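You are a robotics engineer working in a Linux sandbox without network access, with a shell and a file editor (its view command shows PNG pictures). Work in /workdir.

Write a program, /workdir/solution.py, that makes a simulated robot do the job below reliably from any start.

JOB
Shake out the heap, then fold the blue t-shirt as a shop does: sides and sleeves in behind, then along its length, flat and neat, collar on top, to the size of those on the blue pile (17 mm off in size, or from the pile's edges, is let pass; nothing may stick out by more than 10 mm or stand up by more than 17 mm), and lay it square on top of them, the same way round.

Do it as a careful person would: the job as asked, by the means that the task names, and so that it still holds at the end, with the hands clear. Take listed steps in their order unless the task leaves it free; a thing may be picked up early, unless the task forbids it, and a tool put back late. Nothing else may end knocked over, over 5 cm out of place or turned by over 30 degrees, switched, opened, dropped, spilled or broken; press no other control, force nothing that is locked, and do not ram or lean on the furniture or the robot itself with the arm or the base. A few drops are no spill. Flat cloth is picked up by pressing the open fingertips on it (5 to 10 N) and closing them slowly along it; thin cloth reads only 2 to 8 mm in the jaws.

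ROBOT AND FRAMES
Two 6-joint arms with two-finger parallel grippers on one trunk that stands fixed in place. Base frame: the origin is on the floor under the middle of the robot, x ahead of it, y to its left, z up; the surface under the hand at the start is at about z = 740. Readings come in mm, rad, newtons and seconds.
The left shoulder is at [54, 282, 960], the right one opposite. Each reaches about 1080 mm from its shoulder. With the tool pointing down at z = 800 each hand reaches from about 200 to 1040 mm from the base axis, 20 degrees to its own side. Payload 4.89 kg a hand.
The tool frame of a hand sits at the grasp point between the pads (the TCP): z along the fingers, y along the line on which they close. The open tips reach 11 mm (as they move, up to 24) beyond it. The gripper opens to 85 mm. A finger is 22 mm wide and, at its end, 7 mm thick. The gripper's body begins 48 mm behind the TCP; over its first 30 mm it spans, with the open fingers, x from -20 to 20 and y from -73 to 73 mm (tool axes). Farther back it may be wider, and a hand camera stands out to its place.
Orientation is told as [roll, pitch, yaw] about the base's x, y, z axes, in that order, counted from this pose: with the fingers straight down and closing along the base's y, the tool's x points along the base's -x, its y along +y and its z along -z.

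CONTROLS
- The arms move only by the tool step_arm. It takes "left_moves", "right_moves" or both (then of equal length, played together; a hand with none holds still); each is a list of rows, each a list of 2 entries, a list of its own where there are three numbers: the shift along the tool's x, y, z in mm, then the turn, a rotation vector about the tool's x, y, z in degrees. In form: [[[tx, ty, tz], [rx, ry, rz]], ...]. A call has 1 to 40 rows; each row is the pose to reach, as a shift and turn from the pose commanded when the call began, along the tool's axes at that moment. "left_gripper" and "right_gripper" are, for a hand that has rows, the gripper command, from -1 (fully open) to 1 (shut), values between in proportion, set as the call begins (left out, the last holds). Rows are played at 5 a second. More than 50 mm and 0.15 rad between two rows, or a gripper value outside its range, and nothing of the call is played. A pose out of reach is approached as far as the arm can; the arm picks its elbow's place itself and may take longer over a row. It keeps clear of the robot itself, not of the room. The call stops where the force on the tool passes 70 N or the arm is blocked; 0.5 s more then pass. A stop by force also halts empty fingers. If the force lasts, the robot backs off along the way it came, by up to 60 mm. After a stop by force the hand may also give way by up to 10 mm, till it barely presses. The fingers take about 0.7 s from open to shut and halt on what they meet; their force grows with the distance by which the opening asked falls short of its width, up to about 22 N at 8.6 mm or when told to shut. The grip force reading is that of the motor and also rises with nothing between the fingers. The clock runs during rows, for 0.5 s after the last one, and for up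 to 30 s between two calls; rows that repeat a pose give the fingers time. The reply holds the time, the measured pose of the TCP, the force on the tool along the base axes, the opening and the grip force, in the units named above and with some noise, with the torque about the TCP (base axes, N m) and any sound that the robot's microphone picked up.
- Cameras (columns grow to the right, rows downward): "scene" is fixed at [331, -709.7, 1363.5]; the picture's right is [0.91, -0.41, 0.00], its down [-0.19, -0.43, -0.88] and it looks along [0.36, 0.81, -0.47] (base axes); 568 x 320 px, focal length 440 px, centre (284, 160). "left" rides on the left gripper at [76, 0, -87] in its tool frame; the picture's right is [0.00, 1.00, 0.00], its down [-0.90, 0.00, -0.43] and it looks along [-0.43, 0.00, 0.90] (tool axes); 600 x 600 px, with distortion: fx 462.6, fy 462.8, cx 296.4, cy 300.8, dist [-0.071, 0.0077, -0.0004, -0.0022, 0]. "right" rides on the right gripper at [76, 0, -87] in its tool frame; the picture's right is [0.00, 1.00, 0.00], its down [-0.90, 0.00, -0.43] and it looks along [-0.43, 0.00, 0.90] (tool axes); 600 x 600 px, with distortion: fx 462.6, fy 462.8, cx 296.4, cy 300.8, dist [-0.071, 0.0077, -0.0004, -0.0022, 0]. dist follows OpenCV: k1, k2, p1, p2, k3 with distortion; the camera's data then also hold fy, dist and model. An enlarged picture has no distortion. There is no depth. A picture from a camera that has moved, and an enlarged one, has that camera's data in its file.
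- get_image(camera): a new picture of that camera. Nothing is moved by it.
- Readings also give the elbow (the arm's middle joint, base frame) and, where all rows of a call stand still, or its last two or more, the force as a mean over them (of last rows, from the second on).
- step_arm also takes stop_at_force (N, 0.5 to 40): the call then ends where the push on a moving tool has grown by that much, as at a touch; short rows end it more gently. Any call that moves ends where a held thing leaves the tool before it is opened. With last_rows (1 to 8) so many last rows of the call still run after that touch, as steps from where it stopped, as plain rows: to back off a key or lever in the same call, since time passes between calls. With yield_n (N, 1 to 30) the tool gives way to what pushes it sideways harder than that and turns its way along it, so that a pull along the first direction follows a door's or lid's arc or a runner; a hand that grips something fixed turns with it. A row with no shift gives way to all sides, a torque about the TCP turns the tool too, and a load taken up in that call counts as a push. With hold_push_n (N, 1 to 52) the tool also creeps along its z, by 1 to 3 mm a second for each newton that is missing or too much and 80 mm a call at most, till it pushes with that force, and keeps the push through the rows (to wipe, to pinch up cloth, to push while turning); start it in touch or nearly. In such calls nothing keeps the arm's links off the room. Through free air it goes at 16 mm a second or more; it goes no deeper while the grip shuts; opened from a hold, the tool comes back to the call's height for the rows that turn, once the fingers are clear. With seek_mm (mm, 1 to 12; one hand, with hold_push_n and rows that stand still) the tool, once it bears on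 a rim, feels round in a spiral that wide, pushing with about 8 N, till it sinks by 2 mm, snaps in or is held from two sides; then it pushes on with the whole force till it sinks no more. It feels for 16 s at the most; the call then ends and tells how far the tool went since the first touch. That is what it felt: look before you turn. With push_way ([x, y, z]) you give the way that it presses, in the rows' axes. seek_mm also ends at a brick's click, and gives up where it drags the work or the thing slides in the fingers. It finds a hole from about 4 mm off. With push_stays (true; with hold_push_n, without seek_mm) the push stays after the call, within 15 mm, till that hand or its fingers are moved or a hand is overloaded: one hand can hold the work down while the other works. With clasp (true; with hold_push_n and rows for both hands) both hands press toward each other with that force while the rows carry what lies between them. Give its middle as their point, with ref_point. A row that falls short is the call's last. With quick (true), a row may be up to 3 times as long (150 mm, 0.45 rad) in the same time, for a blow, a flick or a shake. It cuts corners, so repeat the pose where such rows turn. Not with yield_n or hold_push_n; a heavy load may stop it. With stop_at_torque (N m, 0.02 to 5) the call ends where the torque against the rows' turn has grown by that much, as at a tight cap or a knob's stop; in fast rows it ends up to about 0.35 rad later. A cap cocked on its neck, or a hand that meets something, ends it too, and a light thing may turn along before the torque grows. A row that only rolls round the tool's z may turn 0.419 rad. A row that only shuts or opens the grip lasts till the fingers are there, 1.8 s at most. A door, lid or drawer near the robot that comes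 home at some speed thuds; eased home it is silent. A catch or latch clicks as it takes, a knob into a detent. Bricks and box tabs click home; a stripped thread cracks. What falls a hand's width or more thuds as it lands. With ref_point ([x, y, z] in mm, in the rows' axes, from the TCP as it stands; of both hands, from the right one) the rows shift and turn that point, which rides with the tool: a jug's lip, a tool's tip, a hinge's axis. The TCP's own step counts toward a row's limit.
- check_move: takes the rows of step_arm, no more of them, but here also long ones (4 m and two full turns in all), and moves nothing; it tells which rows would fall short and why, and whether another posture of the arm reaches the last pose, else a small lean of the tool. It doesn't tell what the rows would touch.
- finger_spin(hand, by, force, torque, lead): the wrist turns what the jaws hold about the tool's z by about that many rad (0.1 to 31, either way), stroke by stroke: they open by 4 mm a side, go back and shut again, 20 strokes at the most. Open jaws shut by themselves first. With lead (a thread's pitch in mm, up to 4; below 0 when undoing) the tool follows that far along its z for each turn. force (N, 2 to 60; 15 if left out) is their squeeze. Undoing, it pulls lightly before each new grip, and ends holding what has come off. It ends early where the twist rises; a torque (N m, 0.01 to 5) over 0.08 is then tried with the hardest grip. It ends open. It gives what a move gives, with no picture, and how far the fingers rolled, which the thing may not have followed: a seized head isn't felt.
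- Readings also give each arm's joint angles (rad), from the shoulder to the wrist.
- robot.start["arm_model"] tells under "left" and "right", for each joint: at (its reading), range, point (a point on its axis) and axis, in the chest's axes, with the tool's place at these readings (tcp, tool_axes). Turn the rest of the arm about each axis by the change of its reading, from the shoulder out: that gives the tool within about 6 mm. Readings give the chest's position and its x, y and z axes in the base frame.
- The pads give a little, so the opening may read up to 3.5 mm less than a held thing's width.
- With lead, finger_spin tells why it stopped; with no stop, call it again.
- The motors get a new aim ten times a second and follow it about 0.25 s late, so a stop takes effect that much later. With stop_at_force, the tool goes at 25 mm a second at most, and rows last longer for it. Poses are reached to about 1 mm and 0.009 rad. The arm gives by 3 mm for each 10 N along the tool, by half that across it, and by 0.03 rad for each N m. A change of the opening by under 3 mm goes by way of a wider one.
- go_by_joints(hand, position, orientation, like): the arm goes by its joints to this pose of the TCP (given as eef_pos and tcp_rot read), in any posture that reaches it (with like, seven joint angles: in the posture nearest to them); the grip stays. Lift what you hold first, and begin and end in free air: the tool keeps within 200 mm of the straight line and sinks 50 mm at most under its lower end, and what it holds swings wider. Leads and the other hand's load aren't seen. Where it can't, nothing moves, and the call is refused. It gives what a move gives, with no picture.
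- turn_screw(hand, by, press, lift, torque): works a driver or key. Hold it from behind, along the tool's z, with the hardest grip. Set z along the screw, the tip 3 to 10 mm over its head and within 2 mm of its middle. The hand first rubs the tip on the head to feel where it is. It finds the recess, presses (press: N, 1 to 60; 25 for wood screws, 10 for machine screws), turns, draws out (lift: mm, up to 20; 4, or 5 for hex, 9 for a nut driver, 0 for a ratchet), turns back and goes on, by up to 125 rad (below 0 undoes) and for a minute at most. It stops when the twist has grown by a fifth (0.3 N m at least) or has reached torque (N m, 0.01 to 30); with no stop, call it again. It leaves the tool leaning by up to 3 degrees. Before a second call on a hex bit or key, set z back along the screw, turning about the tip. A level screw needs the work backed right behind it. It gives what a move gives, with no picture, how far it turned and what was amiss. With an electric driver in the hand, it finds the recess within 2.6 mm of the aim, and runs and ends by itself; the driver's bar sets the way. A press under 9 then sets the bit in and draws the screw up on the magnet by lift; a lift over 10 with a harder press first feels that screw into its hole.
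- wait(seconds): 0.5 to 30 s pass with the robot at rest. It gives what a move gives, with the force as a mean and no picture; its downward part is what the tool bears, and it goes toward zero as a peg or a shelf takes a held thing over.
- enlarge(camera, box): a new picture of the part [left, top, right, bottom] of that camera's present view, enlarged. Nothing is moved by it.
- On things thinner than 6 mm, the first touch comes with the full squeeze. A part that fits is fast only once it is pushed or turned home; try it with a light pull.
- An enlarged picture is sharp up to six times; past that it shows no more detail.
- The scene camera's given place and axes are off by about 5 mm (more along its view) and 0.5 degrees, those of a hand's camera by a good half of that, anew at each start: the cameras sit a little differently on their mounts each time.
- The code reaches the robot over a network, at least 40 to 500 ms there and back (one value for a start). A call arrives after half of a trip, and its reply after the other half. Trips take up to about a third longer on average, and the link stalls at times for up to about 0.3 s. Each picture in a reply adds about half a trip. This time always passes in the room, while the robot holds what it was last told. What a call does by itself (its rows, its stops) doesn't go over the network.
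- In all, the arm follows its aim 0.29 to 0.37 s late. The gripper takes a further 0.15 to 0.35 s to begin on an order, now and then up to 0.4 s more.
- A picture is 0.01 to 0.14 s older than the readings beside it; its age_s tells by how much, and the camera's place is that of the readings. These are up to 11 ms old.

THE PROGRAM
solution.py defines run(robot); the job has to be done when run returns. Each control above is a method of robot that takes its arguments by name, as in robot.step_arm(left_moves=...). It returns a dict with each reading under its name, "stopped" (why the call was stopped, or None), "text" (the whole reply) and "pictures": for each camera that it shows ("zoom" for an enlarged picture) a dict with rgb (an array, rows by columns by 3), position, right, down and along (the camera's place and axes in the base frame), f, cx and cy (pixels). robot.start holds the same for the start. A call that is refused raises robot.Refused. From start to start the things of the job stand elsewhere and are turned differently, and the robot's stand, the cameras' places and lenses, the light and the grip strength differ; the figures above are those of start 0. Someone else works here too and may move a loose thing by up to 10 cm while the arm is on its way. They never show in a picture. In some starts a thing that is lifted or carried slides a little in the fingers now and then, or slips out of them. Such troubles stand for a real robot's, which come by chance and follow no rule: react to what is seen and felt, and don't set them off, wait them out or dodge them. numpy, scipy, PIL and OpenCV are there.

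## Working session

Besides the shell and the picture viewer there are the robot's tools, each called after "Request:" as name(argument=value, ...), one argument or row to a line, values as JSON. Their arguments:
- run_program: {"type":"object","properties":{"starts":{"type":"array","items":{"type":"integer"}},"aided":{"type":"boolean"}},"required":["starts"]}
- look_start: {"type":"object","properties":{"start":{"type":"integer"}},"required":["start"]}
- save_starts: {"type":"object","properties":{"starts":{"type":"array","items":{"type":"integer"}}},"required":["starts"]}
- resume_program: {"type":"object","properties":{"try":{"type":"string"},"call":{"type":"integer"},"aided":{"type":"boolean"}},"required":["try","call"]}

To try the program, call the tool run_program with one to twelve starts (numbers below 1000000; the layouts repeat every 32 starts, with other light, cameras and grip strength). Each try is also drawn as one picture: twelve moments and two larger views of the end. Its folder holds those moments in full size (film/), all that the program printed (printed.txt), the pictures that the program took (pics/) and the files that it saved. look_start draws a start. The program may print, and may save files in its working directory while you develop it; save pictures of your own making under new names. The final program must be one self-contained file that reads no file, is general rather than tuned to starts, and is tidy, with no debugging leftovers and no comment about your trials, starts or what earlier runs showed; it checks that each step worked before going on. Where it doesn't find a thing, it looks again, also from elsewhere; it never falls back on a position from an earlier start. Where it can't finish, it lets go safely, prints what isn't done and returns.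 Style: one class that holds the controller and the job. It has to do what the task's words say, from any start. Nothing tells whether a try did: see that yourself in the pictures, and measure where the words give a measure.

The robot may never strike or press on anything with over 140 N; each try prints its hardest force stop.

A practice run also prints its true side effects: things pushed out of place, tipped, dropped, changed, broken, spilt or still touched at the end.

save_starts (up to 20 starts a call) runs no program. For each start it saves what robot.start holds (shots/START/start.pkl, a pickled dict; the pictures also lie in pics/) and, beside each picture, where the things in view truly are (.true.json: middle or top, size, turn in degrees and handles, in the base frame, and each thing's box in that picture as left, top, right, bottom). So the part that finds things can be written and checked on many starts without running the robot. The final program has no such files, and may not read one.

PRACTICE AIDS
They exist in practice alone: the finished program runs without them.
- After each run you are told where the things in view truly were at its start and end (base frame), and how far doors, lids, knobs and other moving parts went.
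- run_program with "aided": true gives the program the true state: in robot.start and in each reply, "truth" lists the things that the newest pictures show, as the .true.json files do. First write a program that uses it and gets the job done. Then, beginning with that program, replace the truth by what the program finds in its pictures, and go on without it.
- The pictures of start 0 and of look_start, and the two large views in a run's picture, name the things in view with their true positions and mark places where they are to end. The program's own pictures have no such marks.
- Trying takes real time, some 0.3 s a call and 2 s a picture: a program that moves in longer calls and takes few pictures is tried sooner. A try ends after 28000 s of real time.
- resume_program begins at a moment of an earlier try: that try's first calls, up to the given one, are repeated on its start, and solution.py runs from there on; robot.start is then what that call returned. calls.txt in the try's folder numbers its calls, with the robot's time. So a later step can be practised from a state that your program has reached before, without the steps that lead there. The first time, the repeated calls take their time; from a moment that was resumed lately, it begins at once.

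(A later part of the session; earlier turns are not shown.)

```bash
cd /workdir; sed -n 1,520p dev/main.py
```

```text
"""Shake out a t-shirt, fold it as a shop does and lay it on the pile.

Lengths are in mm, angles in rad. A hand's pose is [x, y, z, yaw, lean x, lean y]: the place of
the fingertips, the turn about the vertical, and the way and angle by which the tips point off it.
A frame is (origin, axis) on the table; the shirt's runs from the middle of the hem to the neck.
"""
import cv2
import numpy as np
from scipy.spatial import cKDTree
from scipy.spatial.transform import Rotation

HANDS = ("left", "right")
SIDE = {"left": 1.0, "right": -1.0}
OTHER = {"left": "right", "right": "left"}
DOWN = np.diag([-1.0, 1.0, -1.0])
TIP = 24.0
TABLE = 740.0
MAP_ORIGIN, MAP_SHAPE = np.array([100.0, -1100.0]), (1000, 1900)

LENGTH, HALF_BODY = 425.0, 161.0
BODY = [(0, 0), (0, HALF_BODY), (235, HALF_BODY)]
SLEEVE = [(250, HALF_BODY), (238, 182), (316, 239), (368, 180), (381, HALF_BODY)]
YOKE = [(394, 130), (LENGTH, 56), (415, 28), (413, 0)]
CUFF = (305.0, 222.0)
PILE_LENGTH, PILE_WIDTH, PILE_HEIGHT = 222.0, 182.0, 41.0
LOGO_TO_MIDDLE = 22.0

# A packet that hangs from its fold grows longer, and wider at the hem, so it is folded a little smaller.
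PACKET_LENGTH = 212.0
FOLD_LINE = np.array([84.0, 92.0])
STATIONS = (0.0, 380.0)


def vec(*values):
    return np.array(values, float)


def unit(v):
    return np.asarray(v, float) / max(np.linalg.norm(v), 1e-9)


def heading(angle):
    return vec(np.cos(angle), np.sin(angle))


def bearing(v):
    return float(np.arctan2(v[1], v[0]))


def wrap(angle):
    return (angle + np.pi) % (2 * np.pi) - np.pi


def normal(v):
    return vec(-v[1], v[0])


def to_table(frame, points):
    return frame[0] + np.asarray(points, float) @ np.array([frame[1], normal(frame[1])])


def to_frame(frame, points):
    return (points - frame[0]) @ np.array([frame[1], normal(frame[1])]).T


def mirrored(half):
    return np.vstack([np.array(half, float), np.array(half, float)[::-1] * (1, -1)])


def dotted(corners, gap=8.0):
    corners = np.array(corners, float)
    return np.vstack([np.linspace(a, b, int(np.linalg.norm(b - a) / gap) + 1, endpoint=False)
                      for a, b in zip(corners, corners[1:])] + [corners[-1:]])


def disc(radius):
    return cv2.getStructuringElement(cv2.MORPH_ELLIPSE, (2 * radius + 1, 2 * radius + 1))


def cells(points):
    return np.round(np.asarray(points) - MAP_ORIGIN).astype(np.int32)


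def sample(grid, points):
    index = np.clip(cells(points), 0, np.array(MAP_SHAPE) - 1)
    return grid[index[..., 0], index[..., 1]]


def region(points):
    return cv2.fillPoly(np.zeros(MAP_SHAPE, np.uint8), [np.ascontiguousarray(cells(points)[:, ::-1])], 1) > 0


def outlines(mask, least):
    mask = cv2.morphologyEx(mask.astype(np.uint8), cv2.MORPH_OPEN, disc(1))
    found = sorted(cv2.findContours(mask, cv2.RETR_EXTERNAL, cv2.CHAIN_APPROX_NONE)[0], key=cv2.contourArea)
    return [c[:, 0, ::-1] + MAP_ORIGIN for c in found[::-1] if cv2.contourArea(c) > least]


def pose(xy, height, yaw=0.0, lean=(0.0, 0.0)):
    return vec(xy[0], xy[1], TABLE + height, yaw, lean[0], lean[1])


def shifted(q, xy=(0.0, 0.0), height=0.0):
    return q + vec(xy[0], xy[1], height, 0, 0, 0)


def splay(span):
    """By how much two hands that far apart lean away from each other."""
    return float(np.interp(span, (140, 190), (0.15, 0)))


def axes(q):
    return cv2.Rodrigues(vec(q[5], -q[4], 0))[0] @ cv2.Rodrigues(vec(0, 0, q[3]))[0] @ DOWN


def tcp(q):
    return q[:3] - TIP * axes(q)[:, 2]


class ShirtFolder:
    def __init__(self, robot):
        self.robot = robot
        self.state = robot.start
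        self.base = {h: vec(*robot.start["chest position"]) + robot.start["arm_model"][h]["point"][0]
                     if "arm_model" in robot.start else vec(60, 420 * SIDE[h], 960) for h in HANDS}
        self.aim = {h: self.measured(h) for h in HANDS}
        self.random = np.random.default_rng(0)
        self.wood = self.pile = self.room = None
        self.known, self.blocked = np.zeros(MAP_SHAPE, bool), np.zeros(MAP_SHAPE, bool)
        self.seen_at = self.laid_in = None
        self.leeway = 0.0

    # ---------------------------------------------------------------- arms

    def measured(self, hand):
        frame = Rotation.from_euler("xyz", self.state[hand + "_tcp_rot"]).as_matrix() @ DOWN
        z = frame[:, 2]
        lean = unit(z[:2]) * np.arccos(np.clip(-z[2], -1, 1))
        upright = Rotation.from_rotvec([-lean[1], lean[0], 0]).as_matrix() @ frame
        joints = self.state[hand + "_joint angles"]
        about = SIDE[hand] * (joints[6] - joints[0])
        yaw = about + wrap(bearing(-upright[:2, 0]) - about)
        return vec(*(vec(*self.state[hand + "_eef_pos"]) + TIP * z), yaw, *lean)

    def azimuth(self, hand, xy):
        """Direction of the arm's plane when its wrist is over that point."""
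        d = vec(*xy[:2]) - self.base[hand][:2]
        return bearing(d) + SIDE[hand] * np.arcsin(min(1.0, 134 / np.linalg.norm(d)))

    def wrist(self, hand, q):
        """The two wrist joints in this pose, and the arm's outward and inward directions."""
        z = axes(q)[:, 2]
        outer = q[:3] - (242 + TIP) * z
        out = heading(self.azimuth(hand, outer))
        x, y = normal(out)
        inner = outer - 100 * unit(vec(-z[2] * y, z[2] * x, z[0] * y - z[1] * x))
        return outer, inner, vec(*out, 0), -SIDE[hand] * vec(x, y, 0)

    def stretch(self, hand, q):
        """Distance from shoulder to wrist in this pose; the arm is straight at 817."""
        _, inner, out, _ = self.wrist(hand, q)
        return float(np.hypot((inner - self.base[hand]) @ out, inner[2] - self.base[hand][2]))

    def upper_arm(self, hand, q):
        """Points along the shoulder and the upper arm in this pose."""
        _, inner, out, inward = self.wrist(hand, q)
        base, far = self.base[hand], self.stretch(hand, q)
        rise = np.arctan2(inner[2] - base[2], (inner - base) @ out) + np.arccos(min(1.0, (far ** 2 + 26961) / (850 * far)))
        shoulder = base + 150 * inward
        return np.vstack([base, np.linspace(shoulder, shoulder + 425 * (np.cos(rise) * out + vec(0, 0, np.sin(rise))), 10)])

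    def reachable(self, hand, q, other=None, way=None, spare=18.0):
        """The pose, leaned (along way, if given) till it is within reach and clear of the robot itself."""
        q, base = q.copy(), self.base[hand][:2]
        arm = self.upper_arm(OTHER[hand], self.parked(OTHER[hand]) if other is None else other)
        for _ in range(60):
            outer, inner, _, inward = self.wrist(hand, q)
            body = np.vstack([np.linspace(q[:3], outer, 7)[2:], inner, inner - 127 * inward, q[:3] + axes(q) @ vec(55, 0, -114)])
            gaps = (body[:, None] - arm).reshape(-1, 3)
            gap = gaps[np.linalg.norm(gaps, axis=1).argmin()]
            cramped = np.linalg.norm(outer[:2] - base) < np.interp(q[2] - TABLE, (40, 120), (284, 250)) + spare
            push = unit(q[:2] - base) * (float(self.stretch(hand, q) > 803 - spare) - cramped)
            push = push - unit(gap[:2]) * (np.linalg.norm(gap) < 175 + spare / 2)
            if not push.any() or np.linalg.norm(q[4:]) > 1.15:
                break
            q[4:] += 0.02 * (unit(push) if way is None else way * np.sign(way @ push))
        return q

    def eased(self, poses, spare=18.0):
        alone = {h: self.reachable(h, q, spare=spare) for h, q in poses.items()}
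        return {h: self.reachable(h, q, alone.get(OTHER[h], self.aim[OTHER[h]]), spare=spare) for h, q in alone.items()}

    def play(self, paths, grip=None, **options):
        """Plays rows of poses; False where the arms did not get through."""
        for first in range(0, len(next(iter(paths.values()))), 40):
            call = dict(options)
            for hand, path in paths.items():
                origin, frame = tcp(self.aim[hand]), axes(self.aim[hand])
                call[hand + "_moves"] = [[(frame.T @ (tcp(q) - origin)).tolist(),
                                          Rotation.from_matrix(frame.T @ axes(q)).as_rotvec(degrees=True).tolist()]
                                         for q in path[first:first + 40]]
                if grip is not None:
                    call[hand + "_gripper"] = float(np.clip(1 - grip / 42.5, -1, 1))
            self.state = self.robot.step_arm(**call)
            goal = {h: path[first:first + 40][-1].copy() for h, path in paths.items()}
            pressing = "hold_push_n" in options
            short = not pressing and any(np.linalg.norm(goal[h][:3] - self.measured(h)[:3]) > 15 for h in paths)
            short = short or bool(self.state["stopped"])
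            for hand in paths:
                self.aim[hand] = self.measured(hand) if short or pressing or "measured one" in self.state["text"] else goal[hand]
            self.heard(short)  #DBG
            if short:
                return False
        return True

    def between(self, ways, step):
        """Rows from the present aims through the waypoints, for all hands in step."""
        paths = {h: [self.aim[h]] for h in ways}
        for i, pace in enumerate(np.broadcast_to(step, len(next(iter(ways.values()))))):
            legs = {h: (paths[h][-1], ways[h][i]) for h in ways}
            rows = max(max(np.linalg.norm(tcp(b) - tcp(a)) / pace, (abs(b[3] - a[3]) + np.linalg.norm(b[4:] - a[4:])) / 0.14)
                       for a, b in legs.values())
            for hand, (a, b) in legs.items():
                paths[hand] += list(np.linspace(a, b, max(1, int(np.ceil(rows - 1e-6))) + 1)[1:])
        return {h: path[1:] for h, path in paths.items()}

    def move(self, stages, step=46.0, grip=None, rest=0, **options):
        """stages: one {hand: pose} after the other."""
        hands = list(stages[0])
        paths = self.between({h: [stage[h] for stage in stages] for h in hands}, step)
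        rows = [self.eased(dict(zip(hands, row)), spare=0) for row in zip(*paths.values())]
        paths = self.between({h: [row[h] for row in rows] for h in hands}, 48.0)
        return self.play({h: path + path[-1:] * rest for h, path in paths.items()}, grip, **options)

    def stay(self, hands, rows, grip=None, **options):
        return self.play({h: [self.aim[h]] * rows for h in hands}, grip, **options)

    def offset(self, hands, xy=(0.0, 0.0), height=0.0):
        return {h: shifted(self.aim[h], xy, height) for h in hands}

    def holding(self, hands=HANDS):
        return [h for h in hands if 0.8 < self.state[h + "_grip_width"] < 25]

    def parked(self, hand):
        return pose((430, 500 * SIDE[hand]), 400)

    def grasp_pose(self, hand, xy, closing, prefer, partner=None, slack=0.0, height=0.0, lean=(0.0, 0.0)):
        """Fingertips on that point, closing about along that line, with fingers and camera clear of other things."""
        other = None if partner is None else self.reachable(OTHER[hand], pose(partner, 0))
        options = []
        for off in np.linspace(-slack, slack, 1 + 2 * int(np.ceil(slack / 0.3))):
            line = heading(bearing(closing) + off)
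            room = sample(self.room, to_table((xy, line), mirrored([(-25, 11), (25, 11)]))).min() if height < PILE_HEIGHT else np.inf
            for yaw in bearing(line) + np.pi * np.arange(-2.5, 3):
                if abs(yaw - self.azimuth(hand, xy)) > 2.75 or room < -3:
                    continue
                q = self.reachable(hand, pose(xy, height, yaw, lean), other, normal(line), 8.0)
                tilt = np.linalg.norm(q[4:])
                q[2] += 11 * np.sin(tilt)
                camera = q[:3] + axes(q) @ vec(100, 0, -99)
                if tilt < 0.85 and camera[2] - TABLE > (18 if sample(self.room, camera[:2]) > 20 else 52):
                    options.append((abs(yaw - prefer) + abs(off) + 2 * tilt + max(0, 12 - room) / 15, q))
        return min(options, key=lambda option: option[0])[1] if options else None

    def grasp_poses(self, points, closings, slack, height=0.0):
        """For the left and the right hand, in that order, cameras outward; None if one of them has no pose."""
        across = unit(points[0] - points[1])
        lean = splay(np.linalg.norm(points[0] - points[1])) * across
        poses = {h: self.grasp_pose(h, p, closing, bearing(across) - (1 + SIDE[h]) * np.pi / 2, partner, slack, height, -SIDE[h] * lean)
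                 for h, p, closing, partner in zip(HANDS, points, closings, points[::-1])}
        return None if any(q is None for q in poses.values()) else poses

    def nearest_hand(self, *points):
        return min(HANDS, key=lambda h: max(np.linalg.norm(p - self.base[h][:2]) for p in points))

    # ---------------------------------------------------------------- eyes

    @staticmethod
    def project(pic, points):
        d = points - np.float32(pic["position"])
        depth = np.maximum(d @ np.float32(pic["along"]), 1e-3)
        x, y = d @ np.float32(pic["right"]) / depth, d @ np.float32(pic["down"]) / depth
        k1, k2, p1, p2, _ = map(float, pic.get("dist", np.zeros(5)))
        r2 = np.minimum(x * x + y * y, 1.5)
        gain = 1 + k1 * r2 + k2 * r2 * r2
        u = x * gain + 2 * p1 * x * y + p2 * (r2 + 2 * x * x)
        v = y * gain + p1 * (r2 + 2 * y * y) + 2 * p2 * x * y
        return np.float32(pic["cx"] + pic["f"] * u), np.float32(pic["cy"] + pic.get("fy", pic["f"]) * v)

    def top_view(self, pic, height, fingers_open=True):
        """The picture on the plane at that height, a millimetre a cell; black where it shows nothing."""
        x, y = np.indices(MAP_SHAPE, np.float32) + np.float32(MAP_ORIGIN)[:, None, None]
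        u, v = self.project(pic, np.stack([x, y, np.full_like(x, TABLE + height)], -1))
        clear = np.ones(pic["rgb"].shape[:2], np.uint8)
        finger = np.array([(0, 460), (84, 366), (150, 366), (162, 440), (125, 600), (0, 600)])
        cv2.fillPoly(clear, [finger, finger * (-1, 1) + (596, 0)], 0)
        clear[350:] *= fingers_open
        clear[[0, -1]] = clear[:, [0, -1]] = 0
        return cv2.remap(np.maximum(pic["rgb"], 1), u, v, cv2.INTER_LINEAR) * cv2.remap(clear, u, v, cv2.INTER_NEAREST)[..., None]

    @staticmethod
    def is_blue(view):
        r, g, b = np.moveaxis(view.astype(np.float32), -1, 0)
        return (b > 1.15 * r + 3) & (b > 1.04 * g)

    @staticmethod
    def tint(view):
        r, g, b = np.moveaxis(np.log(cv2.blur(view, (3, 3)).astype(np.float32) + 4), -1, 0)
        return np.stack([r - g, g - b], -1)

    def is_wood(self, view):
        redder, yellower = np.moveaxis(self.tint(view) - self.wood, -1, 0)
        return (np.abs(redder + yellower) < 0.42) & (np.abs(redder - yellower) < 0.17) & (view[..., 0] > 0)

    def is_print(self, view, inside):
        """The white of the print, within a stretch of blue cloth."""
        red = view[..., 0].astype(np.float32)
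        inside = cv2.erode(inside.astype(np.uint8), disc(5)) > 0
        return inside & (red > 1.45 * np.median(red[inside]) + 35) if inside.any() else inside

    def view_pose(self, hand, xy, distance):
        """Camera over the point; from aslant where the arm does not reach so far."""
        ray, lean = vec(-0.23, 0, 0.973), vec(-0.23, 0)
        for _ in range(60):
            q = pose(xy, 0, 0, lean)
            q[:3] -= axes(q) @ (distance * ray + vec(76, 0, -87 - TIP))
            if self.stretch(hand, q) < 785:
                break
            lean = lean + 0.02 * unit(vec(*xy) - self.base[hand][:2])
        return q

    def picture(self, hand):
        return self.robot.get_image(camera=hand)["pictures"][hand]

    def look(self, xy, distance, hand=None):
        hand = hand or self.nearest_hand(vec(*xy) - (0, 150))
        goal = {h: self.view_pose(h, xy, distance) if h == hand else self.parked(h) for h in HANDS}
        if not self.move([goal], grip=85, rest=1):
            self.move([self.offset(HANDS, height=40), {h: self.parked(h) for h in HANDS}, goal], grip=85, rest=1)
        return self.picture(hand)

    def pile_in(self, view):
        """Frames (middle, toward the collar) of the folded, printed shirts in a top view."""
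        found = []
        for outline in outlines(self.is_blue(view), 20000):
            white = cv2.morphologyEx(self.is_print(view, region(outline)).astype(np.uint8), cv2.MORPH_CLOSE, disc(1))
            points = np.argwhere(white) + MAP_ORIGIN
            if len(points) < 3000:
                continue
            cover = cv2.filter2D(white.astype(np.float32), -1, disc(27).astype(np.float32))
            logo = vec(*np.unravel_index(cover.argmax(), MAP_SHAPE)) + MAP_ORIGIN
            for _ in range(3):
                logo = points[np.linalg.norm(points - logo, axis=1) < 30].mean(0)
            reach = np.linalg.norm(points - logo, axis=1)
            words = points[(reach > 31) & (reach < 95)]
            if len(words) < 1500:
                continue
            across = np.linalg.eigh(np.cov(words.T))[1][:, 0]
            axis = across * np.sign(across @ (logo - words.mean(0)))
            frame = (logo + LOGO_TO_MIDDLE * axis, axis)
            rim = dotted(mirrored([(-135, 0), (-135, 115), (135, 115), (135, 0)]))
            if sample(self.is_blue(view), to_table(frame, rim)).mean() < 0.45:
                found.append(frame)
        return found

    def pile_cover(self, pic, height, margin):
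        """What the pile hides of the plane at that height."""
        corners = to_table(self.pile, mirrored([(-112 - margin, 93 + margin), (122 + margin, 93 + margin)]))
        eye = vec(*pic["position"])
        cast = eye[:2] + (corners - eye[:2]) * (eye[2] - TABLE - height) / (eye[2] - TABLE - PILE_HEIGHT)
        return region(cv2.convexHull(np.float32(np.vstack([corners, cast])))[:, 0])

    def chart(self, pic, view, height):
        """Enters what the view shows in the map of the free table; gives the outlines of loose blue cloth."""
        cloth = outlines(self.is_blue(view) & ~self.pile_cover(pic, height, 6), 4000)
        light = cv2.GaussianBlur(np.log(view.astype(np.float32) + 8), (0, 0), 2)
        edges = np.hypot(cv2.Sobel(light, -1, 1, 0), cv2.Sobel(light, -1, 0, 1)).max(-1) > 0.22
        parts = cv2.connectedComponents(np.uint8(edges | ~self.is_wood(view)))[1]
        seen = cv2.erode(np.uint8(view[..., 0] > 0), disc(8)) > 0
        self.known |= seen
        for outline in cloth:
            seen &= cv2.dilate(np.uint8(region(outline)), disc(22)) == 0
        self.blocked[seen] = ((parts > 0) & (np.bincount(parts.ravel())[parts] > 500))[seen]
        free = self.known & ~self.blocked & ~region(to_table(self.pile, mirrored([(-112, 95), (122, 95)])))
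        parts = cv2.connectedComponents(cv2.morphologyEx(np.uint8(free), cv2.MORPH_OPEN, disc(12)))[1]
        free = np.uint8(parts == np.bincount(parts[parts > 0], minlength=2).argmax())
        self.room = cv2.distanceTransform(free, cv2.DIST_L2, 5) - cv2.distanceTransform(1 - free, cv2.DIST_L2, 5)
        return cloth

    def on_table(self, cloth):
        return next((outline for outline in cloth if sample(self.room, outline).max() > -60), None)

    def survey(self, spots):
        """Finds the pile, the shirt and the free part of the table."""
        self.move([{h: self.view_pose(h, xy, 720) for h, xy in zip(HANDS, spots)}], grip=85, rest=1)
        pics = [self.picture(h) for h in HANDS]
        piles = [(np.linalg.norm(frame[0] - pic["position"][:2]), frame)
                 for pic in pics for frame in self.pile_in(self.top_view(pic, PILE_HEIGHT - 3))]
        if not piles:
            return False
        self.pile = min(piles, key=lambda pile: pile[0])[1]
        views = [self.top_view(pic, 4) for pic in pics]
        around = to_table(self.pile, dotted(mirrored([(-140, 0), (-140, 135), (160, 135), (160, 0)]), 3))
        self.wood = np.median(np.vstack([sample(self.tint(view), around)[sample(view[..., 0], around) > 0] for view in views]), 0)
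        self.blocked[:] = self.known[:] = False
        cloth = [outline for pic, view in zip(pics, views) for outline in self.chart(pic, view, 4)]
        shirt = self.on_table(sorted(cloth, key=len, reverse=True))
        self.seen_at = None if shirt is None else shirt.mean(0)
        self.show_survey(views, self.room > 0)  #DBG
        return True

    def find_shirt(self, distance=650, height=4):
        """Top view and outline of the whole shirt."""
        for attempt in range(6):
            if self.seen_at is None:
                self.find_pile()
                continue
            pic = self.look(self.seen_at, distance)
            view = self.top_view(pic, height)
            on_pile = sample(view, to_table(self.pile, dotted(mirrored([(-85, 0), (-85, 70), (75, 70), (75, 0)]))))
            if self.is_wood(on_pile[None]).mean() > 0.15 and attempt < 3:
                self.find_pile()
                continue
            outline = self.on_table(self.chart(pic, view, height))
            if outline is None:
                self.seen_at = None
                continue
            unseen = cv2.dilate(np.uint8(view[..., 0] == 0), disc(3))
            self.seen_at = (outline.min(0) + outline.max(0)) / 2
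            self.show_view(view, outline)  #DBG
            if sample(unseen, outline).sum() < 15 or attempt > 2:
                return view, outline
            distance = min(distance + 90, 760)
        raise RuntimeError("the shirt is not to be seen on the table")

    def find_pile(self):
        for spots in (((490, 250), (490, -400)), ((560, 450), (560, -100)), ((640, 50), (600, -600))):
            if self.survey(spots):
                return
        raise RuntimeError("the blue pile is not to be seen")

    # ---------------------------------------------------------------- where to lay the shirt

    def best_frame(self, shape, holds, about):
        """The frame in which the shape lies clear of all things and the hands reach their holds (u, v, reach)."""
        origins = np.argwhere(self.room[::8, ::8] > -12) * 8 + MAP_ORIGIN
        origins = origins[origins[:, 0] < 850]
        rim = dotted(shape, 35)
        best = (np.inf, None)
        for angle in np.radians(np.arange(-24, 25, 4)):
            turned = (vec(0, 0), heading(about + angle))
            clear = sample(self.room, origins[:, None] + to_table(turned, np.vstack([rim, (rim[::3] + rim.mean(0)) / 2])))
            cost = 2 * np.maximum(-clear.min(1), 0) + 0.4 * (np.maximum(35 - clear, 0) ** 2).mean(1) + 16 * abs(angle)
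            for u, v, reach in holds:
                ends = sorted(to_table(turned, [(u, v), (u, -v)]), key=lambda p: -p[1])
                for hand, end in zip(HANDS, ends):
                    own, other = (np.linalg.norm(origins + end - self.base[h][:2], axis=1) for h in (hand, OTHER[hand]))
                    cost += (np.maximum(own - reach, 0) / 40) ** 2 + np.maximum(own - reach - 115, 0)
                    cost += (np.maximum(340 - other, 0) / 35) ** 2 + (np.maximum(260 - own, 0) / 30) ** 2
            frame, cost = (origins[cost.argmin()], turned[1]), cost.min()
            for u, v, _ in holds * int(cost < best[0]):
                ends = sorted(to_table(frame, [(u, v), (u, -v)]), key=lambda p: -p[1])
                cost += 15 * max(q[4:] @ q[4:] for q in self.abreast(np.mean(ends, 0), frame[1], v, 0).values())
            if cost < best[0]:
                best = (cost, frame)
        return best[1]

    def folding_spot(self):
        """Where the open shirt has room, its collar toward the robot."""
        shirt = mirrored([(-24, 0), (-24, HALF_BODY), (225, HALF_BODY), (238, 195), (285, 245), (325, 255), (390, 130), (404, 56), (404, 0)])
        return self.best_frame(shirt, [(5, 68, 880), (395, 68, 880), (385, 145, 880), (-30, 145, 920)], np.pi)

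    def passing_spot(self):
        """Where the shirt can be laid by its hem, to be taken by its shoulders next."""
        shirt = mirrored([(5, 0), (5, HALF_BODY), (235, HALF_BODY), (270, 205), (350, 205), (390, 130), (404, 56), (404, 0)])
        return self.best_frame(shirt, [(30, 145, 900), (385, 145, 880), (450, 145, 900)], np.pi)

    def open_spot(self):
        """Where there is room for the shirt held by its cuffs, which end at u = 355."""
        return self.best_frame(mirrored([(20, 0), (20, 185), (260, 200), (300, 262), (380, 262), (380, 0)]),
                               [(355, 230, 880), (50, 145, 880)], 0.0)

    # ---------------------------------------------------------------- the shirt's shape

    @staticmethod
    def settle(tree, frame, model):
        """Moves the frame till the model's points lie on the outline; gives their distances too."""
        for within in np.geomspace(40, 6, 25):
            points = to_table(frame, model)
            gaps, index = tree.query(points)
            weight = 1 / (1 + (gaps / within) ** 2) ** 2
            here, there = np.average(points, 0, weight), np.average(tree.data[index], 0, weight)
            a, b = points - here, tree.data[index] - there
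            angle = np.arctan2(weight @ (a[:, 0] * b[:, 1] - a[:, 1] * b[:, 0]), weight @ (a * b).sum(1))
            frame = (to_table((there, heading(angle)), frame[0] - here), heading(bearing(frame[1]) + angle))
        return frame, tree.query(to_table(frame, model))[0]

    def recognise(self, outline):
        """("flat", frame) for a shirt lying open, ("hem", frame) if just its hem end does, else (None, None)."""
        tree, inside = cKDTree(outline), region(outline)
        hem_end = dotted(mirrored([(0, 0), (0, HALF_BODY), (110, HALF_BODY)])[[2, 1, 4, 3]])
        sides = np.vstack([dotted(BODY[1:]), dotted(BODY[1:]) * (1, -1)])
        hem, yoke = dotted([(0, -150), (0, 150)]), dotted(mirrored(YOKE))
        corners = cv2.approxPolyDP(np.float32(outline), 9, True)[:, 0].astype(float)
        flats, hems = [(0, None)], [(0, None)]
        for skip in (1, 2, 3):
            for a, b in zip(corners, np.roll(corners, -skip, 0)):
                if not 150 < np.linalg.norm(b - a) < 350:
                    continue
                axis = normal(unit(b - a))
                axis *= np.sign(axis @ (outline.mean(0) - a))
                cut = to_table((a, axis), dotted([(60, -400), (60, 400)], 2))
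                cut = cut[sample(inside, cut)]
                if len(cut) < 130:
                    continue
                frame, gaps = self.settle(tree, (cut.mean(0) - 60 * axis, axis), hem_end)
                hems.append(((gaps < 9).mean(), frame))
                frame, gaps = self.settle(tree, frame, np.vstack([sides, hem, yoke]))
                flats.append((min((gaps[:len(sides)] < 10).mean(), (gaps[-len(yoke):] < 14).mean() + 0.15,
                                  (gaps[len(sides):-len(yoke)] < 35).mean()), frame))
```

```bash
cd /workdir; sed -n 520,800p dev/main.py
```

```text
                                  (gaps[len(sides):-len(yoke)] < 35).mean()), frame))
        flat, hem = max(flats, key=lambda f: f[0]), max(hems, key=lambda f: f[0])
        self.note("fit", flat[0], hem[0])  #DBG
        return ("flat", flat[1]) if flat[0] > 0.75 else ("hem", hem[1]) if hem[0] > 0.78 else (None, None)

    def find_yoke(self, outline, guess):
        """The shirt's frame as its collar and shoulders alone give it, if they lie about where guessed."""
        tree, yoke, neck = cKDTree(outline), dotted(mirrored(YOKE), 5), (LENGTH, 0)
        best = (0.7, None)
        for shift in (-30, 0, 30):
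            frame, gaps = self.settle(tree, (to_table(guess, (shift, 0)), guess[1]), yoke)
            score = (gaps[np.abs(yoke[:, 1]) < 85] < 8).mean()
            if score > best[0] and np.linalg.norm(to_table(frame, neck) - to_table(guess, neck)) < 55 and frame[1] @ guess[1] > 0.95:
                best = (score, frame)
        self.note("yoke", best[0], best[1] and to_frame(guess, to_table(best[1], neck)), best[1] and np.degrees(wrap(bearing(best[1][1]) - bearing(guess[1]))))  #DBG
        return best[1]

    @staticmethod
    def edge(outline, frame, v, upper, band=8):
        """How far along the frame the outline begins (or, if upper, ends) on the line at v."""
        u, side = to_frame(frame, outline).T
        u = u[np.abs(side - v) < band]
        if not len(u):
            return np.nan
        return np.median(u[u > u.max() - band * 2]) if upper else np.median(u[u < u.min() + band * 2])

    def border(self, outline, frame, side, last):
        """That side's edge as a line: its v at the STATIONS, and how far the cloth strays from it."""
        u = np.arange(20.0, last, 12.0)
        v = np.nan_to_num([self.edge(outline, (frame[0], normal(frame[1])), -station, side > 0, 6) for station in u])
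        line = np.polyfit(u, v, 1)
        return np.polyval(line, STATIONS), np.abs(v - np.polyval(line, u)).max()

    def centred(self, outline, frame, last):
        """The frame midway between both side edges, the widths at the STATIONS, and how far the edges stray."""
        (first, stray), (second, other_stray) = (self.border(outline, frame, side, last) for side in (1, -1))
        near, far = to_table(frame, np.stack([STATIONS, (first + second) / 2], 1))
        return (near, unit(far - near)), first - second, max(stray, other_stray)

    def flaws(self, outline, frame):
        """The area that shows of the smaller sleeve, and by how much the hem or the sides are out of line."""
        u, v = to_frame(frame, outline).T
        inside = to_frame(frame, np.argwhere(region(outline)) + MAP_ORIGIN)
        areas = [np.sum(side * inside[:, 1] > HALF_BODY + 4) for side in (1, -1)]
        reach = [np.max(side * v[(u > 255) & (u < 365)], initial=0) for side in (1, -1)]  #DBG
        hem = [self.edge(outline, frame, line, False) for line in range(-145, 146, 29)]
        sides = np.abs(v[(u > 20) & (u < 215)]) - HALF_BODY
        yoke = [self.edge(outline, frame, line, True) for line in (-130, -95, -56, 0, 56, 95, 130)]  #DBG
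        self.note("sleeves", areas, reach, "hem", np.round(hem), "sides", sides.min(), sides.max(), "yoke", np.round(yoke))  #DBG
        return min(areas), max(np.nan_to_num(np.abs(hem), nan=99).max(), np.abs(sides).max())

    @staticmethod
    def tips(outline):
        """Corners that stick out: (place to pinch, way into the cloth, sharpness)."""
        inside = np.argwhere(region(outline)[::2, ::2]) * 2 + MAP_ORIGIN
        points = outline[::3]
        near = cKDTree(inside).query_ball_point(points, 32)
        sharp = 0.5 - np.array([len(n) for n in near]) * 4 / (np.pi * 32 ** 2)
        found = []
        for i in np.argsort(-sharp):
            if sharp[i] > 0.08 and all(np.linalg.norm(points[i] - tip[0]) > 45 for tip in found):
                inward = unit(inside[near[i]].mean(0) - points[i])
                found.append((points[i] + 14 * inward, inward, sharp[i]))
        return found

    # ---------------------------------------------------------------- handling cloth

    def still_there(self, hand, view, height):
        """Whether what lies under the hovering hand is as it was in that top view."""
        now = self.top_view(self.picture(hand), height, fingers_open=False)
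        near = region(self.aim[hand][:2] + [50 * heading(a) for a in np.arange(0, 6.2, 0.4)])
        gone, come = ((self.is_blue(a) & self.is_wood(b))[near].mean() for a, b in ((view, now), (now, view)))
        self.note("changed", hand, gone, come)  #DBG
        return gone < 0.25 and come < 0.4

    def close_on_cloth(self, hands):
        """Presses the open fingertips down and shuts them; a jaw that does not bite hard is shut anew."""
        for _ in range(4):
            self.stay(hands, 2, hold_push_n=6)
            if all(self.state[h + "_ft_force"][2] > 2.5 for h in hands):
                break
        self.stay(hands, 1, grip=0, hold_push_n=6)
        self.log("pinched")  #DBG
        for _ in range(2):
            weak = [h for h in self.holding(hands) if self.state[h + "_finger_force"] < 12]
            if weak:
                self.stay(weak, 1, grip=max(self.state[h + "_grip_width"] for h in weak) + 3.5, hold_push_n=6)
                self.stay(weak, 1, grip=0, hold_push_n=6)
                self.log("pinched anew")  #DBG

    def pinch(self, targets, view, opening=36.0):
        """Takes the cloth at these poses, if it still lies there; lets go again unless every hand holds."""
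        hands = list(targets)
        above = {h: shifted(targets[h], height=130) if h in targets else self.parked(h) for h in HANDS}
        if not self.move([above], grip=opening, rest=1):
            return False
        if not all(self.still_there(h, view, q[2] - TABLE + 4) for h, q in targets.items()):
            return False
        empty = hands
        for wider in (0, 14):
            down = [{h: shifted(targets[h], height=z) for h in empty} for z in (52, 4)]
            if not self.move(down, step=[46, 12], grip=opening + wider):
                break
            self.close_on_cloth(empty)
            empty = [h for h in hands if h not in self.holding()]
            if not empty:
                return True
        self.release(hands, opening)
        return False

    def release(self, hands, opening=36.0, onward=(0.0, 0.0)):
        """Opens the jaws and lifts them, first brushing the pinched edge flat in the way onward."""
        self.stay(hands, 1, grip=opening)
        self.move([self.offset(hands, onward, 3), self.offset(hands, onward, 30), self.offset(hands, onward, 100)], step=[10, 20, 46])

    def carry(self, stages, **options):
        """A move with cloth in the jaws; False if it was cut short or the cloth was lost."""
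        return self.move(stages, grip=0, **options) and len(self.holding(stages[0])) == len(stages[0])

    def shake(self, hands):
        low, high = self.offset(hands, height=-45), self.offset(hands, height=20)
        rows = {h: [high[h], low[h], high[h], low[h], self.aim[h], self.aim[h]] for h in hands}
        return self.play(rows, 0, quick=True) and len(self.holding(hands)) == len(hands)

    def abreast(self, middle, way, half, height):
        """Both hands side by side across that way, the jaws closing along it."""
        across = normal(way) * np.sign(way[0])
        poses = {}
        for hand in HANDS:
            xy, yaw = middle + SIDE[hand] * half * across, bearing(across) - np.pi / 2
            yaw = min((yaw + turn for turn in (-np.pi / 2, np.pi / 2)),
                      key=lambda a: abs(a - self.aim[hand][3]) + 10 * (abs(a - self.azimuth(hand, xy)) > 2.9))
            poses[hand] = pose(xy, height, yaw, -SIDE[hand] * splay(2 * half) * across)
        return self.eased(poses)

    def span(self):
        return float(np.linalg.norm(self.aim["left"][:2] - self.aim["right"][:2]))

    def hoist(self, hands, middle, height):
        """Lifts the cloth off the table, moving in over its middle so that it is not dragged."""
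        inward = middle - np.mean([self.aim[h][:2] for h in hands], 0)
        return [self.eased(self.offset(hands, inward * share, height * rise)) for share, rise in ((0.35, 0.35), (0.9, 0.85))]

    def tauten(self, most, slack):
        """Draws the hands apart till the cloth between them pulls, and gives a little back."""
        across = unit(self.aim["left"][:2] - self.aim["right"][:2])
        self.carry([{h: shifted(self.aim[h], SIDE[h] * across * max(1, most - self.span()) / 2) for h in HANDS}], stop_at_force=2.5)
        self.log(f"taut {self.span():.0f}")  #DBG
        return self.carry([{h: shifted(self.aim[h], -SIDE[h] * across * slack / 2) for h in HANDS}])

    def drape(self, end, way, hang, short=0.0, brush=0.0):
        """Lays the cloth that hangs from both hands flat behind them; the hands stop that short of end."""
        half = self.span() / 2
        stages = [self.abreast(end - way * (hang + 35), way, half, hang + 8)]
        for share, slack in ((0.05, 22), (0.3, 28), (0.6, 26), (0.88, 14)):
            stages.append(self.abreast(end - way * (hang * (1 - share) - slack + 10), way, half, hang * (1 - share) + slack - 15))
        end = end - way * short
        free = sample(self.room, to_table((end, way), [(25, half), (25, -half)])).min() > 0 or brush
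        if not self.carry(stages + [self.abreast(end, way, half, 10 if free else 45)], step=[46, 30, 40, 46, 46, 25]):
            return False
        self.log("laid")  #DBG
        self.release(HANDS, 22 if brush else 36, brush * way)
        self.seen_at = end - way * hang / 2
        return True

    def put_down(self):
        """Lays whatever the hands still hold in a line over the free table, and opens them."""
        frame = self.open_spot()
        held = self.holding()
        self.log("put down")  #DBG
        self.seen_at, self.laid_in = to_table(frame, (190, 0)), None
        if len(held) == 2:
            half = self.span() / 2
            self.move([self.abreast(to_table(frame, (u, 0)), frame[1], half, z) for u, z in ((100, 300), (330, 15))], grip=0)
        elif held:
            hand, other = held[0], OTHER[held[0]]
            start, end = to_table(frame, [(200, -SIDE[hand] * 150), (200, SIDE[hand] * 215)])
            if self.stretch(hand, self.reachable(hand, pose(start, 540))) > 790:
                start = to_table(frame, (200, 0))
            yaw = self.aim[hand][3]
            top = self.reachable(hand, shifted(self.aim[hand], height=TABLE + 540 - self.aim[hand][2]))
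            self.move([{other: shifted(self.aim[other], height=60)}], grip=50)
            aside = shifted(self.parked(other), (0, 200 * SIDE[other]))
            self.move([{hand: top, other: aside}])
            self.carry([{hand: self.reachable(hand, pose(start, 540, yaw))}])
            self.shake([hand])
            self.carry([{hand: self.reachable(hand, q)} for q in (pose(start, 490, yaw), pose(end, 25, yaw))])
        self.release(held or HANDS, 50)

    # ---------------------------------------------------------------- shaking out

    def open_by_tips(self, view, outline, vary):
        """Takes two far corners, draws the cloth taut between them, shakes it and lays it down."""
        tips, pairs = self.tips(outline), []
        for a in tips:
            for b in tips:
                gap = a[0] - b[0]
                if np.linalg.norm(gap) > 160 and gap[1] > 0.45 * np.linalg.norm(gap):
                    pairs.append((min(gap[1], 300) + 500 * (a[2] + b[2]) + vary * self.random.uniform(0, 150), a, b))
        for _, a, b in sorted(pairs, key=lambda pair: -pair[0]):
            targets = self.grasp_poses([a[0], b[0]], [normal(a[1]), normal(b[1])], 0.3)
            if targets:
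                break
        else:
            return self.open_by_one_tip(view, outline)
        frame = self.open_spot()
        if not self.pinch(targets, view, 40):
            return
        self.laid_in = None
        top = self.abreast(to_table(frame, (100, 0)), frame[1], max(80.0, self.span() / 2 - 20), 520)
        done = self.carry(self.hoist(HANDS, outline.mean(0), 520) + [top])
        for _ in range(2):
            done = done and self.tauten(500, 20) and self.shake(HANDS)
        if not (done and self.drape(to_table(frame, (355, 0)), frame[1], 325)):
            self.put_down()

    def open_by_one_tip(self, view, outline, height=0.0):
        """Takes one corner, shakes the cloth out from it and lays it in a line, that corner to the other side."""
        middle = outline.mean(0)
        for place, inward, _ in sorted(self.tips(outline), key=lambda tip: -tip[2] - self.random.uniform(0, 0.15)):
            hand = "right" if place[1] > middle[1] else "left"
            target = self.grasp_pose(hand, place, normal(inward), 0.0, slack=1.2, height=height)
            if target is not None:
                if self.pinch({hand: target}, view, 40):
                    self.carry(self.hoist([hand], middle, 540))
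                    self.put_down()
                return
        raise RuntimeError("the shirt lies out of reach")

    def edge_poses(self, frame, places, inward, slack, height=0.0):
        """Grasp poses for two places of an edge across the frame; set deeper in the cloth where there is no room."""
        for deeper in (0, 18):
            points = to_table(frame, np.array(places) + (inward * deeper, 0))
            if not np.isfinite(points).all():
                break
            points = points[np.argsort(-points[:, 1])]
            across = unit(points[0] - points[1])
            targets = self.grasp_poses(points, [normal(across)] * 2, slack, height) if across[1] > 0.35 else None
            if targets:
                return targets
        return None

    def open_by_edge(self, view, outline, targets, spot, level, **manner):
        """Takes two places of the hem or the shoulders (at u = level), shakes the shirt and lays it in the spot."""
        if not self.pinch(targets, view):
            return
        way, span = spot[1] * np.sign(level - LENGTH / 2), self.span()
        end, hang = to_table(spot, (level, 0)), max(level, LENGTH - level) - 6
        top = self.abreast(end - way * (hang - 50), way, span / 2 - 2, hang + 75)
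        self.laid_in = spot
        if not (self.carry(self.hoist(HANDS, outline.mean(0), hang + 75) + [top]) and self.tauten(span + 30, 6)
                and self.shake(HANDS) and self.drape(end, way, hang, **manner)):
            self.put_down()

    def open_by_hem(self, view, outline, frame):
        targets = self.edge_poses(frame, [(self.edge(outline, frame, v, False) + 6, v) for v in (145, -145)], 1, 0.9)
        if targets:
            self.open_by_edge(view, outline, targets, self.passing_spot(), 6, short=25)
        return bool(targets)

    def open_by_shoulders(self, view, outline, frame, height=0.0):
        """Pinches the shoulders as far out as their seams lie open, but clear of where they are folded in."""
        seam_u, seam_v = np.array(YOKE[1::-1] + SLEEVE[:1:-1]).T
        reach = np.array([next((v for v in range(145, 60, -10) if self.edge(outline, frame, side * v, True)
                                > np.interp(v, seam_v, seam_u) - 22), 0) for side in (1, -1)])
        reach = np.maximum(reach - 30 * (reach < 125), 62)
        reach = np.minimum(reach, reach.min() + 30)
        places = [(self.edge(outline, frame, v, True) - (6 if abs(v) > 90 else 0), v) for v in reach * (1, -1)]
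        self.note("shoulders", np.array(places).ravel())  #DBG
        targets = self.edge_poses(frame, places, -1, 1.2, height)
        if targets:
            self.open_by_edge(view, outline, targets, self.folding_spot(), np.mean(places, 0)[0], brush=self.brush)
        return bool(targets)

    def lies_ready(self, outline, frame, tries):
        """Whether the open shirt is fit to be folded; a little less is asked after each try."""
        sleeve, body = self.flaws(outline, frame)
        clear = sample(self.room, to_table(frame, mirrored(BODY))).min() > -12
        return clear and frame[1][0] < -0.85 and sleeve > 3700 - 700 * tries and body < 13 + 2 * tries

    def shake_out(self):
```

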